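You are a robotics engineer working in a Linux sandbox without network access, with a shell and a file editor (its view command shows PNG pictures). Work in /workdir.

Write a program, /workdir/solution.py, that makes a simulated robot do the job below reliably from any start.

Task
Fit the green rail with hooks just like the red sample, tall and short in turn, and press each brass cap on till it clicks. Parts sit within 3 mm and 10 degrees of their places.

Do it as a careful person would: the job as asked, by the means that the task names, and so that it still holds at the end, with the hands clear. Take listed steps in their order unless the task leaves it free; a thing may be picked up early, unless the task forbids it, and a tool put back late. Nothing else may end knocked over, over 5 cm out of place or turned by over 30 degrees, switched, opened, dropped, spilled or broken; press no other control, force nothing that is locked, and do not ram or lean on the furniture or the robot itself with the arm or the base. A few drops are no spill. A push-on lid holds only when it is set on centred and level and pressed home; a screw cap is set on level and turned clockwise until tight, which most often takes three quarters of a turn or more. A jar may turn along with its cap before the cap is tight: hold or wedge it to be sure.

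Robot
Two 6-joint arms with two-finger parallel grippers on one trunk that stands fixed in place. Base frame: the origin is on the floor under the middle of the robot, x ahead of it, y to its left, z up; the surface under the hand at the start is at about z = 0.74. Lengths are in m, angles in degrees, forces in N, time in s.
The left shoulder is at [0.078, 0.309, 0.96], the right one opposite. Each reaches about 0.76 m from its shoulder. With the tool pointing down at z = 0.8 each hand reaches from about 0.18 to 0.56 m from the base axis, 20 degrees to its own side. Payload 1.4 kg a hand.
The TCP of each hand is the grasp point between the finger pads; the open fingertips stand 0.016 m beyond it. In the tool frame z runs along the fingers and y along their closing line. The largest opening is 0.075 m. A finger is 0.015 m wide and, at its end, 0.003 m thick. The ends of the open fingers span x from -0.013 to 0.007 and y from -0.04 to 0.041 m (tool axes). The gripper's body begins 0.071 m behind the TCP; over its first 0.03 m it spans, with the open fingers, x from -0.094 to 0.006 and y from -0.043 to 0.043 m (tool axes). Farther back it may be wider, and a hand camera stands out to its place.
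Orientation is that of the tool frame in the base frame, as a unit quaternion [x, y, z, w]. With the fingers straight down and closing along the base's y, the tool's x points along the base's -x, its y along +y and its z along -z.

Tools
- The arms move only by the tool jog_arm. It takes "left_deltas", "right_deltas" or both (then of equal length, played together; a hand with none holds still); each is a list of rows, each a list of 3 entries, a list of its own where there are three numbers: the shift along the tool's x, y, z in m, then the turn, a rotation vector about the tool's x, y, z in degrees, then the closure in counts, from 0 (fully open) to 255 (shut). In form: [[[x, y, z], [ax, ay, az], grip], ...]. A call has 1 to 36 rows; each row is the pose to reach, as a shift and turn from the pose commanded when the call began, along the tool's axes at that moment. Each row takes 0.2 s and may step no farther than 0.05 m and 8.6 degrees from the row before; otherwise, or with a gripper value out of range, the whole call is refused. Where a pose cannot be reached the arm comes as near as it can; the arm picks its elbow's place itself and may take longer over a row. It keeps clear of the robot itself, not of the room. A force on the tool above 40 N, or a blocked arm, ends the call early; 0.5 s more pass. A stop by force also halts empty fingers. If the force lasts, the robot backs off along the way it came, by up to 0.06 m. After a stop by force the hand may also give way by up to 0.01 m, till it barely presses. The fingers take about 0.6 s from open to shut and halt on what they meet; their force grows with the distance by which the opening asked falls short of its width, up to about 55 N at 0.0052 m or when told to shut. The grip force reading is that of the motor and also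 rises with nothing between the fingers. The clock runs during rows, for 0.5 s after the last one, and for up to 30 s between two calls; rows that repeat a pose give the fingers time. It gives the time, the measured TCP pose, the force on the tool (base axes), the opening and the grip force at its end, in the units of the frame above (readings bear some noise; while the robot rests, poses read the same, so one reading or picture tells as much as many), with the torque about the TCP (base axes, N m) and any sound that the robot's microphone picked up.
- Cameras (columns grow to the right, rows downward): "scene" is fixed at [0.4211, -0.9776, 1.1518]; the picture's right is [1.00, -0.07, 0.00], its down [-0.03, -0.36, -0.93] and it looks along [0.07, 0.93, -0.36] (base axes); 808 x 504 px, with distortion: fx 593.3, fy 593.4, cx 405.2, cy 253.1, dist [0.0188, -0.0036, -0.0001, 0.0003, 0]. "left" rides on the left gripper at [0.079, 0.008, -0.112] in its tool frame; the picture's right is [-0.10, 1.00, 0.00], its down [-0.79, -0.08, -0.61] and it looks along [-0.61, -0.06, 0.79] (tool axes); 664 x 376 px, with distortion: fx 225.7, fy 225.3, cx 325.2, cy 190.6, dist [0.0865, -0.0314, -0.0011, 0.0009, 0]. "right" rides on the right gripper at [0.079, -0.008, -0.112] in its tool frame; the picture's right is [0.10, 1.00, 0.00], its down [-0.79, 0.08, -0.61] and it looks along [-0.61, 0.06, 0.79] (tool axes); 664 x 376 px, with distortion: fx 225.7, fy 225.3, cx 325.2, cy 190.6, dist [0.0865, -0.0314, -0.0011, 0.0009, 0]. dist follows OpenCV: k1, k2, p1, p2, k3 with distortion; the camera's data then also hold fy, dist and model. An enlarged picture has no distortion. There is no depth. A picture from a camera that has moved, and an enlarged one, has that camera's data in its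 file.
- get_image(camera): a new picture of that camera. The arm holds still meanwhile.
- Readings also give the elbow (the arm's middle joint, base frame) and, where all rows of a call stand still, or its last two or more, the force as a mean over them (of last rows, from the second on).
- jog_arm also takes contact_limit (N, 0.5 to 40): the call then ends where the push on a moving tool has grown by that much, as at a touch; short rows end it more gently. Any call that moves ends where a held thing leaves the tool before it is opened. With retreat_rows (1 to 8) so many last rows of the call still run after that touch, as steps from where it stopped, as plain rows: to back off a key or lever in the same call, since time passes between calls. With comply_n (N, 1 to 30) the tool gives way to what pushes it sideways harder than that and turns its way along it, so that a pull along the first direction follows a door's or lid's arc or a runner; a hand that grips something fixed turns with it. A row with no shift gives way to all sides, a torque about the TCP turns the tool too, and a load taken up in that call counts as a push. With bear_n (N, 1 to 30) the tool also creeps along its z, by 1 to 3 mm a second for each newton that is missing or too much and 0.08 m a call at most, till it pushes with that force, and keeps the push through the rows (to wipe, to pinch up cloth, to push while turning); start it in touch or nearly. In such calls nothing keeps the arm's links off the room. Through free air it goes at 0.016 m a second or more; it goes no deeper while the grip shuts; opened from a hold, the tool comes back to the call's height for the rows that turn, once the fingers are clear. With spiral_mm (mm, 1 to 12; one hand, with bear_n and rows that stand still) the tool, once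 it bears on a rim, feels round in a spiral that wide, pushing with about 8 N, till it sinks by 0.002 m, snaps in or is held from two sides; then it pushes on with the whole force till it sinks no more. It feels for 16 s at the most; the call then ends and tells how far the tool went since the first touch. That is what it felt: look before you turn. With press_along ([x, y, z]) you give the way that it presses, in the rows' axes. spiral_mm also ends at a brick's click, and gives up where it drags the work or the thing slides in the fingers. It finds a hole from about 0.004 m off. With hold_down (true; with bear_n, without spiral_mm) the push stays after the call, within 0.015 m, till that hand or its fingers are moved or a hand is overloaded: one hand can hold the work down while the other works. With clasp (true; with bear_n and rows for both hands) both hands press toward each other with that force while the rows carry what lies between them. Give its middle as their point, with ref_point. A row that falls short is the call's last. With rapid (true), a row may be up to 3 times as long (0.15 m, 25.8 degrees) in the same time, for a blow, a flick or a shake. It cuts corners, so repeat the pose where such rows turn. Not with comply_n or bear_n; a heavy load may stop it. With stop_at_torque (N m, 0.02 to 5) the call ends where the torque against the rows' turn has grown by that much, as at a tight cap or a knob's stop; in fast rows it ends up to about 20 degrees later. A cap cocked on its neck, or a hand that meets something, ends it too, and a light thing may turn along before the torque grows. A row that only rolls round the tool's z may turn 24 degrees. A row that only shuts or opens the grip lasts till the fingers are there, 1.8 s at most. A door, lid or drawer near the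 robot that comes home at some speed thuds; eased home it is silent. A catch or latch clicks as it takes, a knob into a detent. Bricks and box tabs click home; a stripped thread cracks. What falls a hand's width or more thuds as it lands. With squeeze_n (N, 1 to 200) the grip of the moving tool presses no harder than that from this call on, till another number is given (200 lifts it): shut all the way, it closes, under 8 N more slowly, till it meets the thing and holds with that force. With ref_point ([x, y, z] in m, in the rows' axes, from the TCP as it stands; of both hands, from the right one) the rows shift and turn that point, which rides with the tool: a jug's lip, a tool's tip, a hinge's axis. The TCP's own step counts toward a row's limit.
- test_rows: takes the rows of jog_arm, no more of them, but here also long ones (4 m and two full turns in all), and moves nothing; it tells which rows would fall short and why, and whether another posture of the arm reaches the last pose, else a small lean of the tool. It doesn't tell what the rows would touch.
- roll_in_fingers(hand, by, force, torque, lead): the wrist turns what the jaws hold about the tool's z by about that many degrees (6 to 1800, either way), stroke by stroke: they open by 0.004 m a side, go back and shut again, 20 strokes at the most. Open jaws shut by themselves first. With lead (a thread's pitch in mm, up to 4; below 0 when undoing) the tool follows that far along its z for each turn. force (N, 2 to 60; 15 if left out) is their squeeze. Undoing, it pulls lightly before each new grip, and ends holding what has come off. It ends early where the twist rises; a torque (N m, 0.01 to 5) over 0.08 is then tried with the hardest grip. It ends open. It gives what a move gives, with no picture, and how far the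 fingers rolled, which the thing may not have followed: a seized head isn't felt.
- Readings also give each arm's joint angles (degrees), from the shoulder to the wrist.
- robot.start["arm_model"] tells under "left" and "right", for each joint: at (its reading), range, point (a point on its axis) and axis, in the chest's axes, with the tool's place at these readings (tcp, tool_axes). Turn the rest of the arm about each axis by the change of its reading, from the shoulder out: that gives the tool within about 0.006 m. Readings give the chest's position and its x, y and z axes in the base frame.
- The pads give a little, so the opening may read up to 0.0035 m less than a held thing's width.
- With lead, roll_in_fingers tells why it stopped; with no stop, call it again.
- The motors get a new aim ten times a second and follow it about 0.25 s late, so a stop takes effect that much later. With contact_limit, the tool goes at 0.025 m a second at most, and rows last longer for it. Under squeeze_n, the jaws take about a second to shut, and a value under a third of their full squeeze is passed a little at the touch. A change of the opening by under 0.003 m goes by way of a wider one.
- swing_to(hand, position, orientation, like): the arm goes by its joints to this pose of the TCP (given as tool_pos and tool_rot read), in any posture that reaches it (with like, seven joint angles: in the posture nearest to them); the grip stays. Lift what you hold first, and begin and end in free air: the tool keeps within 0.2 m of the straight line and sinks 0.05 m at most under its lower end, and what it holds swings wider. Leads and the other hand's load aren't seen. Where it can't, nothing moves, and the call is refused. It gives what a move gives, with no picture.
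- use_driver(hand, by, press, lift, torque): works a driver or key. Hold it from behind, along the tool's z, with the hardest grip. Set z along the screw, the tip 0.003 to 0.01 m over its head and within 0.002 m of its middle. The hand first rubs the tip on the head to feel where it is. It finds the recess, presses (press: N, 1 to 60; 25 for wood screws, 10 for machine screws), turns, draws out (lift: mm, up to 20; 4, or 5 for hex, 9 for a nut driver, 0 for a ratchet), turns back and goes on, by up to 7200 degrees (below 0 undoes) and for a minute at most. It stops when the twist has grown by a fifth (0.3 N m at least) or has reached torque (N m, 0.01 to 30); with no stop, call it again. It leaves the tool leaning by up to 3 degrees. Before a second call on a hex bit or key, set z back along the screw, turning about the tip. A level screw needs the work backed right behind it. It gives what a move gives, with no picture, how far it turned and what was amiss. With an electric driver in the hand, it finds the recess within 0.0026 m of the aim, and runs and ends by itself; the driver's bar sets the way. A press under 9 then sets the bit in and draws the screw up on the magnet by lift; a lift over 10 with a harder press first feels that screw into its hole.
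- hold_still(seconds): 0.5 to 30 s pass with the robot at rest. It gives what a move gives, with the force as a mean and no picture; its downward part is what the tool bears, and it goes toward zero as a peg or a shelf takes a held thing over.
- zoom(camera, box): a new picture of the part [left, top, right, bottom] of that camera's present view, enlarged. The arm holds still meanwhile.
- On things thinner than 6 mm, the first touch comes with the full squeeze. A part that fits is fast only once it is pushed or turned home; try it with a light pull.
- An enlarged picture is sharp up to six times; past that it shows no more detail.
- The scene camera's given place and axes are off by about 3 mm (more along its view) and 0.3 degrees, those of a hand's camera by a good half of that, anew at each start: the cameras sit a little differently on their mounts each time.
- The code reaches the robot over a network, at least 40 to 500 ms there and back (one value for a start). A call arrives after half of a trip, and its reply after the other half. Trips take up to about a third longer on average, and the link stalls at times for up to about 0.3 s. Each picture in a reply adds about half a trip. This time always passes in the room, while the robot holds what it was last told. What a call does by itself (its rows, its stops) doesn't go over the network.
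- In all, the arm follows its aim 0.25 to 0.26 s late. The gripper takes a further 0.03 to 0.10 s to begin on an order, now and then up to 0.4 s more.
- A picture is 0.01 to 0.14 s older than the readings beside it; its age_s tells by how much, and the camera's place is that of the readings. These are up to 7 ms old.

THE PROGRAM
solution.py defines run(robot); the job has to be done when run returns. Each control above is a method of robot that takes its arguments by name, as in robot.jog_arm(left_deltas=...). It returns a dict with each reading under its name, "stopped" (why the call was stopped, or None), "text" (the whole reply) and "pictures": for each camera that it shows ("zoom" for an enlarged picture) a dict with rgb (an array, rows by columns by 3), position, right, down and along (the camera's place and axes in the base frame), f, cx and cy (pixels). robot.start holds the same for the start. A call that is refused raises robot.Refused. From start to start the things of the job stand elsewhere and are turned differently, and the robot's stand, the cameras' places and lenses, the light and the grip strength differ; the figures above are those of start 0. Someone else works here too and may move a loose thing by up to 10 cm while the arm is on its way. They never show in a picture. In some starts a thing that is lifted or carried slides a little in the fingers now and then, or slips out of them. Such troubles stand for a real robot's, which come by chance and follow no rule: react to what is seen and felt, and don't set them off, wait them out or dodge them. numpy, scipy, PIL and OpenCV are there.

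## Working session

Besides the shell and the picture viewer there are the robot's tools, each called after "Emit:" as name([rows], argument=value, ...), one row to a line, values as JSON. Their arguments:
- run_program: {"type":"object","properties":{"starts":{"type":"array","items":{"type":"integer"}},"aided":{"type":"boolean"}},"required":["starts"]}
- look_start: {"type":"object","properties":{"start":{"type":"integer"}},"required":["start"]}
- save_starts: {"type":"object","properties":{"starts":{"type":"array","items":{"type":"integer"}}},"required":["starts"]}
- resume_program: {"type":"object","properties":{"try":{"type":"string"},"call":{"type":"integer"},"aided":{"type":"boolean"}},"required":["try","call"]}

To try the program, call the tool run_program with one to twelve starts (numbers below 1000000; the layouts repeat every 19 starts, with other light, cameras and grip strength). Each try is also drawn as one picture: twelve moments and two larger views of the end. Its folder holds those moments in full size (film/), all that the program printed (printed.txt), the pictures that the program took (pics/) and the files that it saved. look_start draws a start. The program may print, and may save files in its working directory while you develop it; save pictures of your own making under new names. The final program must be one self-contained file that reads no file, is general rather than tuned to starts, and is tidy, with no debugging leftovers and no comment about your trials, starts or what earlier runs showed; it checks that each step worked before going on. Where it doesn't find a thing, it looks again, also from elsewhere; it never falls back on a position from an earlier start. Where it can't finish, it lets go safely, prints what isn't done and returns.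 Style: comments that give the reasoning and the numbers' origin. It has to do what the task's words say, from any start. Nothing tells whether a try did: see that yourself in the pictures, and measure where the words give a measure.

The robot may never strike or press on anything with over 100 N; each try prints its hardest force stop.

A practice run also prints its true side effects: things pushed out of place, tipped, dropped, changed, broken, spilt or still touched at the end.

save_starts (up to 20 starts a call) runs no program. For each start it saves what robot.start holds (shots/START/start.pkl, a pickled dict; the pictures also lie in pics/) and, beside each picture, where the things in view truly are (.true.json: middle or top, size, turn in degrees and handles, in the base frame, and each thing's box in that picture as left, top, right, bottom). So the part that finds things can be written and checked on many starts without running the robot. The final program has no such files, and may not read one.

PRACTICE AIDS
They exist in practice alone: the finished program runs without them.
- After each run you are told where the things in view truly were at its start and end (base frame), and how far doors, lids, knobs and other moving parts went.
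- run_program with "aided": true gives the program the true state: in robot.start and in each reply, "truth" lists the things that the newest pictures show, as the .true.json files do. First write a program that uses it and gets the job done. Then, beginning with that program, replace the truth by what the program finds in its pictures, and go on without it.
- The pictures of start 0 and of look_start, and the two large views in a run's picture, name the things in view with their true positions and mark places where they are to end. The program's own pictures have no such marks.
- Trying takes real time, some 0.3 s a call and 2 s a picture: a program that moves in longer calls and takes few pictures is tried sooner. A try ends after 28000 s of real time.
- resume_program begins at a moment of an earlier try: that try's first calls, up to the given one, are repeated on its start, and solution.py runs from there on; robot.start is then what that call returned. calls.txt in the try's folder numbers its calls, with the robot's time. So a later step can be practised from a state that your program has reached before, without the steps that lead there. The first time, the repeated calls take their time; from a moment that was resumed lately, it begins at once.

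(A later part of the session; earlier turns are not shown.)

```bash
cd /workdir && ls && wc -l src/*.py exp/debug.py && cat build.sh && cat src/01_basics.py
```

```text
__pycache__
alltruth.py
build.sh
bundle.py
dev.py
e.py
ed.py
exp
mont.py
pics
plantest.py
regress.py
rl.py
runs
shots
show.py
solution.py
solution_dbg_010.py
src
start0
t1.py
t2.py
truthlib.py
   130 src/01_basics.py
   225 src/02_picture.py
   165 src/03_shapes.py
   330 src/04_arm.py
   278 src/05_finding.py
   244 src/06_planning.py
   190 src/07_job.py
   308 src/08_handling.py
    50 exp/debug.py
  1920 total
#!/bin/bash
# debug build by default; "final" strips the log lines
cd /workdir
if [ "$1" = final ]; then cat src/0*.py | grep -v '^ *log(' > solution.py; else cat src/0*.py $@ exp/debug.py > solution.py; fi
python3 -m py_compile solution.py && (python3 -m pyflakes solution.py 2>/dev/null | head)
"""Fit the green rail with five wire hooks, tall and short in turn, and click a brass cap onto each stud.

The joint readings are off by a centimetre and some degrees, while a stud must be met within 2 mm.
So each arm is first calibrated by looking at the rail from several sides. The loose parts are then
found by fitting their shapes to enlarged pictures from the hand cameras. A part that cannot go to
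its stud in one move (it lies on its side, is upside down, points the wrong way, or only the other
arm reaches the stud) is set down on a free spot in a better pose and taken again.

Lengths are in metres unless multiplied by MM, and poses are 4 x 4 matrices. Sizes of the work were
measured in enlarged pictures; those of the hand come from the robot's description and from pictures.
"""
import re
from contextlib import suppress
from functools import cached_property, lru_cache
from itertools import product

import cv2
import numpy as np
from scipy.ndimage import uniform_filter1d
from scipy.optimize import linear_sum_assignment
from scipy.spatial.distance import cdist
from scipy.spatial.transform import Rotation

MM = 0.001
DEG = np.pi / 180
X, Y, Z = np.eye(3)

# Heights. The calibration ties them to the rail as it is seen, so the table may be a little off.
TABLE_Z = 0.740
BOARD_Z = TABLE_Z + 12 * MM
FRAME_Z = BOARD_Z + 8 * MM         # the wooden frame that holds the rail
GROOVE_Z = BOARD_Z + 12 * MM       # where a hook's foot lies
RAIL_Z = GROOVE_Z + 1.5 * MM
STUD_Z = GROOVE_Z + 9 * MM
CLEAR_Z = GROOVE_Z + 70 * MM       # all that travels stays above this, 19 mm over a tall hook on the rail

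# Plan sizes in the rail's frame: origin at its middle, y along it, x toward the side with the studs.
RAIL_HALF = np.array([28.7, 200.7]) * MM
FRAME_HALF = RAIL_HALF + 13 * MM
BOARD_X, BOARD_HALF_Y = (-52 * MM, 488 * MM), 440 * MM
SAMPLE_X = 370 * MM                # beyond this stands the red sample, whose parts are left alone
STUDS = np.array([[14 * MM, 84 * MM * i, STUD_Z] for i in range(-2, 3)])
STAND_X, STAND_Z = 0.19, 0.90      # front and top of the robot's own stand (base frame)

MAX_OPENING = 75 * MM
TIP_Z = 16 * MM                    # the fingertips, beyond the TCP


class Failed(Exception):
    """A step did not work; the text says which."""


# ---------------------------------------------------------------- geometry

def unit(v):
    return v / np.maximum(np.linalg.norm(v, axis=-1, keepdims=True), 1e-12)


def dot(a, b):
    return np.sum(a * b, axis=-1)


def rot(vector):
    """Rotation matrices from rotation vectors (radians)."""
    vector = np.array(vector, float)
    return Rotation.from_rotvec(vector.reshape(-1, 3)).as_matrix().reshape(vector.shape + (3,))


def rotvec(matrix):
    return Rotation.from_matrix(matrix[..., :3, :3]).as_rotvec()


def pose(place=(0, 0, 0), turn=np.eye(3)):
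    place = np.asarray(place, float)
    out = np.zeros(np.broadcast_shapes(place.shape[:-1], turn.shape[:-2]) + (4, 4))
    out[..., :3, :3], out[..., :3, 3], out[..., 3, 3] = turn, place, 1
    return out


def inv(frame):
    return np.linalg.inv(frame)


def apply(frame, points):
    """Points given in a frame (or in each of many frames), in the frame's parent."""
    points = np.asarray(points, float)
    if points.ndim == 1:
        return frame[..., :3, :3] @ points + frame[..., :3, 3]
    return points @ np.swapaxes(frame[..., :3, :3], -1, -2) + frame[..., None, :3, 3]


def shifted(frame, shift):
    return pose(frame[..., :3, 3] + shift, frame[..., :3, :3])


def twisted(frame, twist, centre):
    """The frame, turned about centre by twist[3:] and shifted by twist[:3]."""
    turn = rot(twist[3:])
    return pose(centre + twist[:3] - turn @ centre, turn) @ frame


def apart(a, b):
    """Distance and angle between two poses."""
    return np.linalg.norm(a[:3, 3] - b[:3, 3]), np.linalg.norm(rotvec(inv(a) @ b))


def pointing_down(heading, lean=0.0, side=0.0):
    """A tool orientation whose camera looks toward heading, the fingers leaning that way by lean."""
    return rot(Z * heading) @ rot(-Y * lean) @ rot(X * side) @ np.diag([-1.0, 1, -1])


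def along_line(corners, spacing):
    """Evenly spaced points on a polyline, and its direction at each."""
    corners = np.asarray(corners, float)
    length = np.r_[0, np.cumsum(np.linalg.norm(np.diff(corners, axis=0), axis=1))]
    ends = np.linspace(0, length[-1], int(round(length[-1] / spacing)) + 1)
    ends = np.stack([np.interp(ends, length, column) for column in corners.T], 1)
    return (ends[1:] + ends[:-1]) / 2, unit(np.diff(ends, axis=0))


def ground(rail, points, margin=0.0):
    """Height of the fixed things under the points, each thing taken as wider by margin."""
    x, y = np.moveaxis((points[..., :2] - rail[:2, 3]) @ rail[:2, :2], -1, 0)
    on_board = (x > BOARD_X[0] - margin) & (x < BOARD_X[1] + margin) & (abs(y) < BOARD_HALF_Y + margin)
    height = np.where(on_board, BOARD_Z, TABLE_Z)
    for half, top in ((FRAME_HALF, FRAME_Z), (RAIL_HALF, RAIL_Z)):
        height = np.where((abs(x) < half[0] + margin) & (abs(y) < half[1] + margin), top, height)
    return np.where(points[..., 0] < STAND_X + margin, STAND_Z, height)
```

```bash
cd /workdir && cat src/04_arm.py
```

```text
# ---------------------------------------------------------------- arms

class Linkage:
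    """Closed-form kinematics: a turret, three parallel hinges, a sideways hinge and a roll."""

    def __init__(self, start, side):
        model, chest = start["arm_model"][side], np.array(start["chest position"])
        real = [0, 1, 3, 4, 5, 6]                        # the third of the seven entries is a dummy
        points, axes = np.array(model["point"])[real] + chest, np.array(model["axis"])[real]
        tool = pose(model["tcp"] + chest, np.array(model["tool_axes"]).T)
        wrist = points[5] + axes[5] * dot(points[4] - points[5], axes[5])
        self.base = np.r_[points[0, :2], points[1, 2]]
        self.lengths = np.linalg.norm(np.diff([self.base, *points[1:4], wrist], axis=0), axis=1)
        self.wrist = apply(inv(tool), wrist)
        now = self.angles(tool)
        signs = np.sign(dot(self.chain(now)[1], axes))
        travel = (np.array(model["range"])[real] - np.array(model["at"])[real, None]) * DEG
        self.low, self.high = np.sort(now[:, None] + signs[:, None] * travel, axis=1).T
        self.low[2] = 14 * DEG                           # a straighter elbow is near the singular pose

    def angles(self, tool):
        """Joint angles, elbow up, for one or many tool poses. Out of reach, the elbow is straight."""
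        offset, upper, lower, drop = self.lengths
        wrist, z = apply(tool, self.wrist) - self.base, tool[..., :3, 2]
        out = unit(wrist * [1, 1, 0])
        hinge = np.cross(Z, out)
        cross = unit(np.cross(hinge, z))
        link = np.cross(cross, hinge)
        r, h = dot(wrist - drop * link, out) - offset, (wrist - drop * link)[..., 2]
        elbow = np.arccos(np.clip((r ** 2 + h ** 2 - upper ** 2 - lower ** 2) / (2 * upper * lower), -1, 1))
        shoulder = np.arctan2(r, h) - np.arctan2(lower * np.sin(elbow), upper + lower * np.cos(elbow))
        sideways = np.arcsin(np.clip(dot(z, hinge), -1, 1))
        pitch = np.pi - np.arctan2(dot(link, out), -link[..., 2]) - shoulder - elbow
        roll = np.arctan2(dot(np.cross(cross, tool[..., :3, 0]), z), dot(cross, tool[..., :3, 0]))
        return np.stack([np.arctan2(out[..., 1], out[..., 0]), shoulder, elbow, pitch, sideways, roll], -1)

    def chain(self, angles):
        """The tool's pose, and each joint's axis and a point on it."""
        place, turn, axes, points = self.base, np.eye(3), [], []
        links = np.r_[self.lengths, 0, 0][:, None] * [X, Z, Z, Z, Z, Z]
        for angle, axis, link in zip(angles, (Z, Y, Y, Y, -X, Z), links):
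            axes.append(turn @ axis)
            points.append(place)
            turn = turn @ rot(axis * angle)
            place = place + turn @ link
        return pose(place - turn @ self.wrist, turn), np.array(axes), np.array(points)

    def room(self, tool):
        """The least angle that any joint has left at the poses; negative out of reach."""
        angles = self.angles(tool)
        return np.minimum(angles - self.low, self.high - angles).min(-1)


class Calibration:
    """A Kalman filter for how far the hand truly is from where the motors say."""
    # What each error may be, in the order of the columns of effects(); sized from fits to rail views.
    SPREAD = np.r_[np.array([2.0, 0.6, 0.6, 2.5, 2.5, 3.5]) * DEG,    # the joints' zeros
                   np.array([0.6, 0.4, 1.0, 0.4]) * DEG,              # their sag under the arm's weight
                   np.full(3, 12 * MM), 0.4 * DEG, 1.0 * DEG,         # the arm's foot against the rail
                   np.full(3, 1.0 * MM), np.full(2, 0.3 * DEG),       # the camera against the hand
                   np.full(3, 0.5 * MM), np.full(3, 0.1 * DEG)]       # the rest, which holds only nearby

    def __init__(self, linkage):
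        self.linkage = linkage
        self.forget()

    def forget(self):
        self.errors, self.covariance = np.zeros(len(self.SPREAD)), np.diag(self.SPREAD ** 2)

    def effects(self, read, centre):
        """The twist of the hand about centre that each error causes."""
        _, axes, points = self.linkage.chain(self.linkage.angles(read))
        tcp, tool_axes = read[:3, 3], read[:3, :3].T

        def turns(about, through):
            return np.c_[np.cross(about, centre - through), about]

        def shifts(along):
            return np.c_[along, np.zeros((3, 3))]

        # Rough masses (kg) of upper arm, forearm, wrist and hand: only the pattern of the torques matters.
        middles = [points[1:3].mean(0), points[2:4].mean(0), points[4], points[4] + 0.06 * tool_axes[2]]
        masses = [1.4, 1.0, 0.7, 0.7]
        torques = [sum(m * np.cross(Z, c - points[j + 1]) @ axes[j + 1] for m, c in zip(masses[j:], middles[j:]))
                   for j in range(4)]
        loads = np.array(torques) / [1.0, 0.8, 0.2, 0.1]              # as shares of their usual size
        joints = turns(axes, points)
        return np.vstack([joints, joints[1:5] * loads[:, None], shifts(np.eye(3)), turns([X, Y], points[0]),
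                          shifts(tool_axes), turns(tool_axes[:2], tcp), shifts(np.eye(3)), turns(np.eye(3), tcp)]).T

    def true(self, read, errors=None):
        twist = self.effects(read, read[:3, 3]) @ (self.errors if errors is None else errors)
        return twisted(read, twist, read[:3, 3])

    def to_read(self, true):
        """What the motors must read for the hand to be truly at a pose."""
        read = true
        for _ in range(3):
            read = true @ inv(self.true(read)) @ read
        return read

    def travelled(self, distance):
        """Let the part that holds only nearby fade over some 0.2 m."""
        keep = np.ones(len(self.SPREAD))
        keep[-6:] = np.exp(-distance / 0.2)
        self.errors = self.errors * keep
        self.covariance = self.covariance * np.outer(keep, keep) + np.diag(self.SPREAD ** 2 * (1 - keep ** 2))

    def touched(self, read, point, height):
        """Take in that a point of the hand (tool frame) bears on a surface. False if that cannot be."""
        slope = self.effects(read, apply(read, point))[2]
        miss = height - apply(self.true(read), point)[2]
        log("touch", apply(read, point), "miss", round(miss * 1000, 1), "sigma", round(1000 * np.sqrt(slope @ self.covariance @ slope), 1))
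        if abs(miss) > 11 * MM:
            return False
        gain = self.covariance @ slope / (slope @ self.covariance @ slope + (0.4 * MM) ** 2)
        self.errors = self.errors + gain * miss
        self.covariance = self.covariance - np.outer(gain, slope @ self.covariance)
        return True

    def learn(self, picture, rail, bare_studs, reaches, guess=None):
        """Take in a picture of the rail, and correct that picture's camera. False if no rail fits."""
        firmness, errors = inv(self.covariance), self.errors if guess is None else guess
        # A narrow rail tells little about the tilt round its length, however many marks it gives.
        doubt = np.diag(np.r_[np.full(3, 0.2 * MM), np.array([0.15, 2.0, 0.15]) * DEG] ** 2)
        fits = False
        for reach in np.array(reaches) * MM:
            picture.camera = self.true(picture.read, errors) @ picture.mount
            marks = rail_marks(picture, rail, reach, bare_studs)
            found = marks[3] > 0
            if found.sum() < 15:
                break
            centre = marks[0][found].mean(0)
            effects = self.effects(picture.read, centre)
            matrix, vector = normal_equations(picture, marks, centre, reach)
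            soften = inv(np.eye(6) * max(1.0, reach / MM / 2) ** 2 + matrix @ doubt)
            total = firmness + effects.T @ soften @ matrix @ effects
            errors = errors + np.linalg.solve(total, firmness @ (self.errors - errors) - effects.T @ soften @ vector)
        else:
            fits = bool(np.median(abs(marks[2][found])) < 0.6 * MM + 0.7 / picture.scale)
        if fits:
            self.errors, self.covariance = errors, inv(total)
        picture.camera = self.true(picture.read) @ picture.mount
        return fits


class Arm:
    """One arm with its camera. Poses that go in and come out are true ones, not the motors' readings."""
    ROW_SHIFT, ROW_TURN = 0.035, 7 * DEG         # per row; jog_arm allows 0.05 m and 8.6 degrees
    STIFFNESS = 2.5 / MM                         # newtons of push for each metre that the arm lags its command

    def __init__(self, robot, side):
        self.robot, self.side, self.reply = robot, side, robot.start
        self.sign = 1 if side == "left" else -1
        self.linkage = Linkage(robot.start, side)
        self.calibration = Calibration(self.linkage)
        self.lens = robot.start["pictures"][side]
        self.mount = inv(self.read) @ camera_pose(self.lens)
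        self.gains = np.ones(3, np.float32)
        self.command, self.grip = self.read, 0
        self.held = None                         # a Part, with its pose in the tool frame
        self.gripped = 0.0                       # the opening at which it was taken
        self.clicks = 0

    @property
    def read(self):
        turn = Rotation.from_quat(self.reply[self.side + "_tool_rot"]).as_matrix()
        return pose(self.reply[self.side + "_tool_pos"], turn)

    @property
    def tool(self):
        return self.calibration.true(self.read)

    @property
    def opening(self):
        return self.reply[self.side + "_opening"]

    @property
    def push(self):
        """The upward force on the hand, good to 2 or 3 N."""
        return self.reply[self.side + "_ft_force"][2]

    @property
    def carried(self):
        """The held part, with its pose in the base frame."""
        return Part(self.held.shape, self.tool @ self.held.pose, "held")

    def play(self, commands, **options):
        """Send poses as rows."""
        while commands:
            steps = inv(self.command) @ np.array(commands[:36])
            # A row's turn is a rotation vector from the call's start, so a call stays under half a turn.
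            steps = steps[np.cumsum(np.linalg.norm(rotvec(steps), axis=1) > 150 * DEG) == 0]
            rows = [[step[:3, 3].tolist(), (rotvec(step) / DEG).tolist(), self.grip] for step in steps]
            self.reply = self.robot.jog_arm(**{self.side + "_deltas": rows}, **options)
            distance, angle = apart(self.command, commands[len(rows) - 1])
            self.calibration.travelled(distance + 0.2 * angle)
            self.command, commands = commands[len(rows) - 1], commands[len(rows):]
            self.clicks += bool(re.search("heard:.*(snap|click)", self.reply["text"]))
            if self.reply["stopped"] or "out of reach" in self.reply["text"]:
                self.command = self.read
                if "left the tool" in self.reply["text"]:
                    self.held = None
                raise Failed(self.reply["stopped"] or f"the {self.side} arm fell short of a pose")

    def line(self, goal, row_shift):
        """Commands from the present one straight to goal."""
        distance, angle = apart(self.command, goal)
        count = int(max(distance / row_shift, angle / self.ROW_TURN)) + 1
        twist = np.r_[goal[:3, 3] - self.command[:3, 3], rotvec(goal @ inv(self.command))]
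        return [twisted(self.command, twist * (i + 1) / count, self.command[:3, 3]) for i in range(count)]

    def move(self, goal, row_shift=0.02):
        """Go straight to a pose."""
        self.play(self.line(self.calibration.to_read(goal), row_shift))

    def rise(self):
        """Go straight up to the safe height."""
        self.move(self.raised(self.calibration.true(self.command)), 0.012)
        self.resync()

    def resync(self):
        """The robot shifts its aim unasked after a push. In free air the reading shows where it now is."""
        distance, angle = apart(self.command, self.read)
        if distance > 3 * MM or angle > 1.2 * DEG:
            self.command = self.read

    def bottom(self, tool):
        """Height of the lowest point of the hand, with what it holds."""
        return apply(tool, np.vstack([hand_corners(self.opening)] + ([self.held.points] if self.held else [])))[:, 2].min()

    def raised(self, tool, height=CLEAR_Z):
        return shifted(tool, Z * max(0.0, height - self.bottom(tool)))

    def travel(self, goal, height=CLEAR_Z):
        """Go up to a safe height, across and down to a pose. Joints move evenly, so none leaves its range."""
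        ends = [self.calibration.true(self.command), goal]
        up, over = (self.calibration.to_read(self.raised(end, height)) for end in ends)
        goal = self.calibration.to_read(goal)
        if self.linkage.room(np.array([over, goal])).min() < 0:
            raise Failed(f"the {self.side} arm cannot reach a pose")
        first, last = self.linkage.angles(up), self.linkage.angles(over)
        floor = min(self.bottom(up), self.bottom(over))
        across = [self.raised(self.linkage.chain(angles)[0], floor) for angles in np.linspace(first, last, 120)]
        commands = self.line(up, 0.025) if apart(self.command, up)[0] > MM else [self.command]
        for step, following in zip(across, across[1:]):
            distance, angle = apart(commands[-1], following)
            if distance > self.ROW_SHIFT or angle > self.ROW_TURN:
                commands.append(step)
        drop = over[:3, 3] - goal[:3, 3]
        count = int(np.ceil(np.linalg.norm(drop) / 0.02))
        commands += [over] + [shifted(goal, drop * i / count) for i in range(count - 1, 0, -1)] + [goal]
        self.play(commands)
        self.resync()

    def settle(self, goal, within=0.7 * MM):
        """Friction leaves the arm up to 2 mm off its command; move the command by what is missing."""
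        goal = self.calibration.to_read(goal)
        for attempt in range(8):
            miss = apply(goal, Z * TIP_Z) - apply(self.read, Z * TIP_Z)
            if np.linalg.norm(miss) < within * (1 + attempt / 10) and apart(self.command, goal)[1] < 0.5 * DEG:
                break
            lead = apply(self.command, Z * TIP_Z) + 0.8 * miss - apply(goal, Z * TIP_Z)
            self.play(self.line(shifted(goal, np.clip(lead, -6 * MM, 6 * MM)), 0.02))

    def lower(self, depth, force, step=1.2 * MM, blind=0.0):
        """Go down by blind, then in steps till the hand pushes with force (N) or a click is heard.
        False if depth runs out first. Friction can feign a small force or lag, so it takes both, or a clear lag."""
        if blind:
            self.play(self.line(shifted(self.command, -Z * blind), 3 * MM))
        push, lag, clicks = self.push, (self.read - self.command)[2, 3], self.clicks
        for _ in range(int(np.ceil((depth - blind) / step))):
            self.play([shifted(self.command, -Z * step)])
            behind = (self.read - self.command)[2, 3] - lag
            log("      lower", round(apply(self.tool, Z * TIP_Z)[2] * 1000, 1), round(behind * 1000, 1), round(self.push - push, 1))
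            if self.clicks > clicks or behind > (MM if self.push - push > force else 4 * MM + force / self.STIFFNESS):
                return True
        return False

    def set_opening(self, opening):
        """The opening that the next rows ask for."""
        self.grip = int(round(255 * np.clip(1 - opening / MAX_OPENING, 0, 1)))

    def open_to(self, opening, **options):
        self.set_opening(opening)
        self.play([self.command] * 2, **options)

    def take(self, shape, frame, width, aim):
        """Close the fingers on a part. They centre it, so across them it lies as it would have at the aim."""
        self.open_to(0, squeeze_n=shape.squeeze)
        self.play([self.command])
        log("   shut", round(self.opening * 1000, 1), round(width * 1000, 1), "miss", (self.tool - aim)[:3, 3] * 1000)
        # The pads give by up to 3.5 mm.
        if not max(width - 4.5 * MM, 0.8 * MM) < self.opening < width + 3 * MM:
            raise Failed(f"the fingers missed the {shape.name}")
        held = inv(self.tool) @ frame
        held[1, 3] = (inv(aim) @ frame)[1, 3]
        self.held, self.gripped = Part(shape, held, "held"), self.opening

    def check_grip(self):
        if self.opening < min(self.gripped / 2, 1.5 * MM):
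            self.held = None
            raise Failed("a part has slipped out of the fingers")

    def let_go(self, opening):
        """Open just enough, go straight up, and open wide."""
        self.held = None
        self.open_to(max(opening, self.opening))
        self.rise()
        self.open_to(MAX_OPENING)

    def look(self, point, times):
        """An enlarged picture around a point."""
        direction = apply(inv(self.tool @ self.mount), point)
        shot = self.robot.zoom(camera=self.side, box=zoom_box(self.lens, direction, times))["pictures"]["zoom"]
        picture = Picture(shot, self.tool @ self.mount, self.gains, direction[2])
        picture.read, picture.mount, picture.shot = self.read, self.mount, shot
        picture.hide_hand(self.tool, self.opening)
        return picture

    def measure_mount(self):
        """How far the camera is off its given place, from where it sees the fingertips; None if unclear."""
        tips, tool = Fingertips(self.opening), self.tool
        picture = self.look(apply(tool, tips.centre), 4)
        picture.clear[:] = 1
        seen = refine(tips, picture, tool, np.r_[np.full(3, 3 * MM), np.full(3, 1e-5)], (6, 6, 4, 3, 2, 1, 1))
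        _, _, offsets, weights = tips.marks(picture, seen, MM)
        return apply(inv(seen), tool[:3, 3]) if np.mean(weights * (abs(offsets) < 0.4 * MM)) > 0.75 else None
```

```bash
cd /workdir && cat src/06_planning.py
```

```text
# ---------------------------------------------------------------- planning

MOVE_COST = 6.0                              # one more pick-up, on the scale of the other costs (1: a drawback)


def shortfall(value, least, enough):
    """A cost: 0 where value is enough, rising to 1 at the least that will do, endless below that."""
    return np.where(value < least, np.inf, np.clip((enough - value) / (enough - least), 0, 1) ** 2)


def jaws_at(points, closing):
    """Hand poses with the fingertips at each point, coming from every side round a closing line."""
    across = unit(np.cross(closing, Z))
    turns = rot(np.outer(np.arange(0, 360, 6) * DEG, closing)) @ np.c_[across, closing, np.cross(across, closing)]
    return pose(np.array(points)[:, None] - TIP_Z * turns[:, :, 2], turns).reshape(-1, 4, 4)


def hook_grasps(shape):
    """Hand poses in the hook's frame, with the width that each grips and its cost."""
    def gripped(tools):
        points = apply(inv(tools), shape.points)
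        depth = within_fingers(points)
        touched = np.where(depth > -shape.radius, points[..., 1], np.nan)
        low, high = np.fmin.reduce(touched, 1), np.fmax.reduce(touched, 1)
        # Wire that stays on the pads, which end 30 mm from the tips, if the hand is 1.5 mm off.
        length = ((depth > 1.5 * MM) & (points[..., 2] > TIP_Z - 30 * MM) & (points[..., 0] > -12 * MM)).sum(1) * 1.6 * MM
        return tools @ pose(np.outer(np.nan_to_num(low + high) / 2, Y)), high - low + 2 * shape.radius, length

    upright = [Z * z for z in np.arange(7 * MM, shape.height - 13 * MM, 4 * MM)]
    corner, top = (X + Z) * 4 * MM, X * 3 * MM + Z * (shape.height - 9 * MM)
    across = np.concatenate([jaws_at(upright + [corner, top, -corner, X * 14 * MM - Z * 3 * MM], side * Y)
                             for side in (-1, 1)])
    tools, widths, lengths = gripped(across)
    costs = shortfall(lengths, 8 * MM, 36 * MM)
    # Pinched front to back, the hook turns till its bent top is as thin as can be between the pads.
    for side in (-1, 1):
        options = [gripped(jaws_at([point + Y * y * MM for point in upright for y in (-4, 0, 4)],
                                   rot(Y * slant * DEG) @ X * side)) for slant in range(0, 31, 3)]
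        thinnest = np.nan_to_num([option[1] for option in options]).argmin(0)
        tool, width, length = (np.array(column)[thinnest, np.arange(len(thinnest))] for column in zip(*options))
        tools, widths = np.r_[tools, tool], np.r_[widths, width]
        costs = np.r_[costs, 1.5 + shortfall(length, 9 * MM, 30 * MM)]
    return tools, widths, costs


def cap_grasps():
    """As hook_grasps, across the cap's cylinder: on the dome the pads would slide off."""
    line = np.outer(np.linspace(0, CAP.band, 31), Z)
    tools = np.concatenate([jaws_at([line.mean(0)], Y) @ pose(Z * depth * MM) for depth in (-2, -1, 0, 1, 2, 4, 6)])
    length = (within_fingers(apply(inv(tools), line)) > 0).mean(1) * CAP.band
    return tools, np.full(len(tools), CAP.width), 2 * shortfall(length, 1.8 * MM, 6 * MM)


@lru_cache(None)
def grasps(shape):
    tools, widths, costs = cap_grasps() if shape is CAP else hook_grasps(shape)
    usable = np.isfinite(costs)
    return tools[usable], widths[usable], costs[usable]


def lowest(shape, frame):
    return apply(frame, shape.points)[..., 2].min(-1) - shape.radius


def stood_at(shape, turn, spot):
    """The pose with a given turn that has the shape's middle over a spot and its lowest point at that height."""
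    frame = pose(spot - turn @ shape.centre, turn)
    return shifted(frame, Z * (spot[2] - lowest(shape, frame)))


def least_gap(tools, opening, parts):
    """How near an open hand comes to the parts on its way straight down to each of the poses."""
    gaps = np.full(len(tools), np.inf)
    for part in parts:
        if np.linalg.norm(part.centre - tools[0, :3, 3]) < 0.22:
            points = np.vstack([part.points[::2] - Z * lift * MM for lift in (0, 6, 13, 22, 34)])
            gaps = np.minimum(gaps, hand_distance(apply(inv(tools), points), opening).min(1) - part.shape.radius)
    return gaps


def clearance_cost(table, tools, opening, parts):
    corners = apply(tools, hand_corners(opening, np.r_[16, 14, 10, 5, 0, -8, -16, -29, -43, -50] * MM))
    height = (corners[..., 2] - ground(table.rail, corners, 1.5 * MM)).min(1)
    costs = shortfall(height, 1.0 * MM, 3.5 * MM) + 3 * shortfall(least_gap(tools, opening, parts), 1.2 * MM, 6 * MM)
    # What went wrong at one pose of the hand may do so again, so another one gains with each mishap.
    for tool in table.mishaps:
        near = np.linalg.norm((tools - tool)[:, :2, 3], axis=1) < 0.025
        costs += 2 * (near & (np.linalg.norm(rotvec(inv(tool) @ tools), axis=1) < 25 * DEG))
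    return costs


class Stop:
    """A pose that a part has or might be given, and what each grasp costs each arm there."""

    def __init__(self, arms, part, grips=None):
        self.part, self.checked = part, False
        # A cap is the same however it is spun round its axis.
        spins = pose(turn=rot(np.outer(np.arange(0, 360, 10 if part.shape is CAP else 360) * DEG, Z)))
        self.tools = (part.pose @ spins)[:, None] @ (grasps(part.shape)[0] if grips is None else grips)
        bottom = lowest(part.shape, part.pose)
        above = (self.tools[..., 2, :3] @ hand_corners(part.shape.width).T).min(-1) + self.tools[..., 2, 3] > bottom
        if part.rest == "fitted" and grips is None:
            above &= grasps(part.shape)[1] > part.shape.width - MM      # a pinch is too inexact for the rail
        tools = self.tools[above]
        # The calibration and the camera's view are best with the fingers within 25 degrees of straight down.
        lean = shortfall(np.arcsin(np.clip(-tools[:, 2, 2], -1, 1)), 25 * DEG, 72 * DEG) * 3
        if part.rest == "fitted":
            # The flatter the camera looks past the fingertips, the more its doubt of distance lies sideways.
            dip = np.arcsin(-tools[:, 2, :3] @ unit(Z * TIP_Z - arms[0].mount[:3, 3] * [1, 0, 1]))
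            lean += 8 * shortfall(dip, 18 * DEG, 55 * DEG)
        self.costs = np.full((len(arms),) + above.shape, np.inf)
        for costs, arm in zip(self.costs, arms):
            room = np.minimum(arm.linkage.room(tools), arm.linkage.room(shifted(tools, Z * (CLEAR_Z + 0.01 - bottom))))
            costs[above] = lean + 3 * shortfall(room, 8 * DEG, 28 * DEG)

    def check(self, table, moved, opening):
        """Add the costs of what stands around. That takes longer, so only stops on a route get it."""
        usable = np.isfinite(self.costs).any(0)
        if usable.any():
            self.costs[:, usable] += clearance_cost(table, self.tools[usable], opening, table.obstacles(moved) + [self.part])
        self.checked = True

    def tool(self, arm, grasp):
        return self.tools[self.costs[arm, :, grasp].argmin(), grasp]


def free_spots(table, moved, wanted):
    """Level places, well away from the other parts, as near as can be to the wanted ones."""
    grid = np.array(list(product(np.arange(0.31, 0.63, 0.01), np.arange(-0.5, 0.501, 0.01), [0.0])))
    grid[:, 2] = ground(table.rail, grid, 45 * MM)
    good = (grid[:, 2] == ground(table.rail, grid, -45 * MM))
    for part in table.obstacles(moved):
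        good &= np.linalg.norm((grid - part.centre)[:, :2], axis=1) > 0.075
    return grid[good][np.unique(np.linalg.norm(grid[good][:, None, :2] - wanted, axis=2).argmin(0))]


def layovers(table, part):
    """Poses in which the part could be set down on its way."""
    poses = []
    spots = free_spots(table, part, np.array(list(product((0.35, 0.46, 0.55), (-0.33, -0.18, -0.06, 0, 0.06, 0.18, 0.33)))))
    for rest in ["upright"] if part.rest == "upright" or part.shape is CAP else HOOK_RESTS:
        for heading, spot in product(range(0, 360, 360 if part.shape is CAP else 30), spots):
            turn = rot(Z * heading * DEG) @ RESTS[part.shape][rest]
            poses.append(Part(part.shape, stood_at(part.shape, turn, spot), rest))
    return poses


class Move:
    """One pick-up, and the part as it is to stand after it; None for a cap that is to be turned over."""

    def __init__(self, arms, stop, choice, result, slack):
        arm, grasp = divmod(choice, stop.costs.shape[2])
        self.arm, self.part, self.tool, self.result = arms[arm], stop.part, stop.tool(arm, grasp), result
        self.width, self.opening = grasps(stop.part.shape)[1][grasp], stop.part.shape.width + slack


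def plan(arms, table, part, goal, slack):
    """The first move of the cheapest route to goal, or to any free spot if that is None; None if there is
    no route. slack: how much wider than the part the fingers open."""
    opening = part.shape.width + slack
    stops = [Stop(arms, part)] + ([Stop(arms, goal)] if goal else [])
    for detour in (False, True):
        stops += [Stop(arms, other) for other in (layovers(table, part) if detour else [])
                  if goal or np.linalg.norm(other.centre - part.centre) > 0.08]
        while len(stops) > 1:
            costs = np.array([stop.costs.min(1).ravel() for stop in stops])
            gripping = np.tile(grasps(part.shape)[2], len(arms)) + MOVE_COST
            ends = np.array([stop.part is goal if goal else stop.part.rest == "upright" for stop in stops])
            ends[0] = False
            # Work back from the end: the cost still to come, with a grasp held and with the part at a stop.
            to_come = np.where(ends, 0.0, np.inf)
            for _ in range(5):
                holding = costs[1:] + to_come[1:, None]
                to_come = np.where(ends, 0.0, (costs + gripping + holding.min(0)).min(1))
            if to_come[0] > (1000 if detour else 2 * MOVE_COST):
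                break
            route, choices = [0], []
            while not ends[route[-1]]:
                choices.append((costs[route[-1]] + gripping + holding.min(0)).argmin())
                route.append(1 + holding[:, choices[-1]].argmin())
            if all(stops[i].checked for i in route):
                return Move(arms, stops[0], choices[0], stops[route[1]].part, slack)
            for i in route:
                if not stops[i].checked:
                    stops[i].check(table, part, opening)
    return None


def plan_turning(arms, table, cap, slack):
    """A move that takes a cap from its hollow side, leaving the dome free for the other hand."""
    stop = Stop(arms, cap)
    stop.check(table, cap, CAP.width + slack)
    tools, _, gripping = grasps(CAP)
    # Tips that reach less far over the cylinder leave more of it to the other hand.
    costs = stop.costs.min(1) + gripping + 3 * shortfall(tools[:, 2, 2], 0.5, 1.0) + 0.25 * tools[:, 2, 3] / MM
    return Move(arms, stop, costs.argmin(), None, slack) if np.isfinite(costs.min()) else None


def plan_handover(giver, taker):
    """The giver's pose for passing its cap on, and the taker's grasp in the cap's frame."""
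    cap = giver.held.pose
    # The taker's fingers lie crosswise to the giver's and end 3 mm short of the cap's flat face.
    heading = np.arctan2(cap[1, 1], cap[1, 0])
    turns = np.array([pointing_down(heading + half, lean * DEG) for half in (0, np.pi) for lean in (12, 18)])
    grips = pose(Z * 3 * MM - TIP_Z * turns[:, :, 2], turns)
    places = np.array([[x, 0, 0.95] for x in (0.36, 0.42, 0.48)])
    frames = pose(places[:, None], Rotation.random(20000, random_state=0).as_matrix()).reshape(-1, 4, 4)
    frames = frames[frames[:, 1, 2] * taker.sign > 0.8]
    giving, taking = frames @ inv(cap), frames[:, None] @ grips
    room = np.minimum(giver.linkage.room(giving)[:, None], taker.linkage.room(taking))
    room = np.minimum(room, taker.linkage.room(taking @ pose(-Z * 0.07)))
    frame, grip = np.unravel_index(room.argmax(), room.shape)
    log("handover room", room.max() / DEG, giver.linkage.angles(giving[frame]) / DEG, taker.linkage.angles(taking[frame, grip]) / DEG, frames[frame][:3, 2:].T.ravel())
    return giving[frame], grips[grip]


def release_pose(arm, table, wish, opening, lift=3 * MM):
    """The hand's pose that gives the held part a wished one. The fingers may reach lower than the part by lift."""
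    stop = Stop([arm], Part(wish.shape, shifted(wish.pose, Z * lift), wish.rest), inv(arm.held.pose)[None])
    stop.check(table, None, opening)
    if np.isinf(stop.costs.min()):
        raise Failed(f"the {wish.shape.name} cannot be set down as it is held")
    return shifted(stop.tool(0, 0), -Z * lift)


def plan_set_down(arm, table, wish):
    """A pose for the held part, and the hand's for it: as wished, else upright nearby, else just as it hangs."""
    part = arm.carried
    spots = sorted(layovers(table, part), key=lambda spot: (spot.rest != "upright", np.linalg.norm(spot.centre - part.centre)))
    for spot in free_spots(table, None, np.array([[0.42, arm.sign * 0.3]])):
        frames = [pose(turn=pointing_down(bearing(arm, spot), lean * DEG)) @ arm.held.pose for lean in (5, 25, 45)]
        spots += [Part(part.shape, stood_at(part.shape, frame[:3, :3], spot), "leaning") for frame in frames]
    for lift, spot in product((3 * MM, 20 * MM), ([wish] if wish else []) + spots):
        with suppress(Failed):
            return spot, release_pose(arm, table, spot, part.shape.width + 20 * MM, lift)
    raise Failed(f"there is no place to set the {part.shape.name} down")


def seat(rail, shape, index):
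    """A part as it belongs on a stud: the hook's foot in the groove, the cap on the hook's eye."""
    foot = np.r_[STUDS[index, :2], GROOVE_Z]
    return Part(shape, rail @ pose(foot + Z * 2 * TALL.radius if shape is CAP else foot - shape.eye), "fitted")
```

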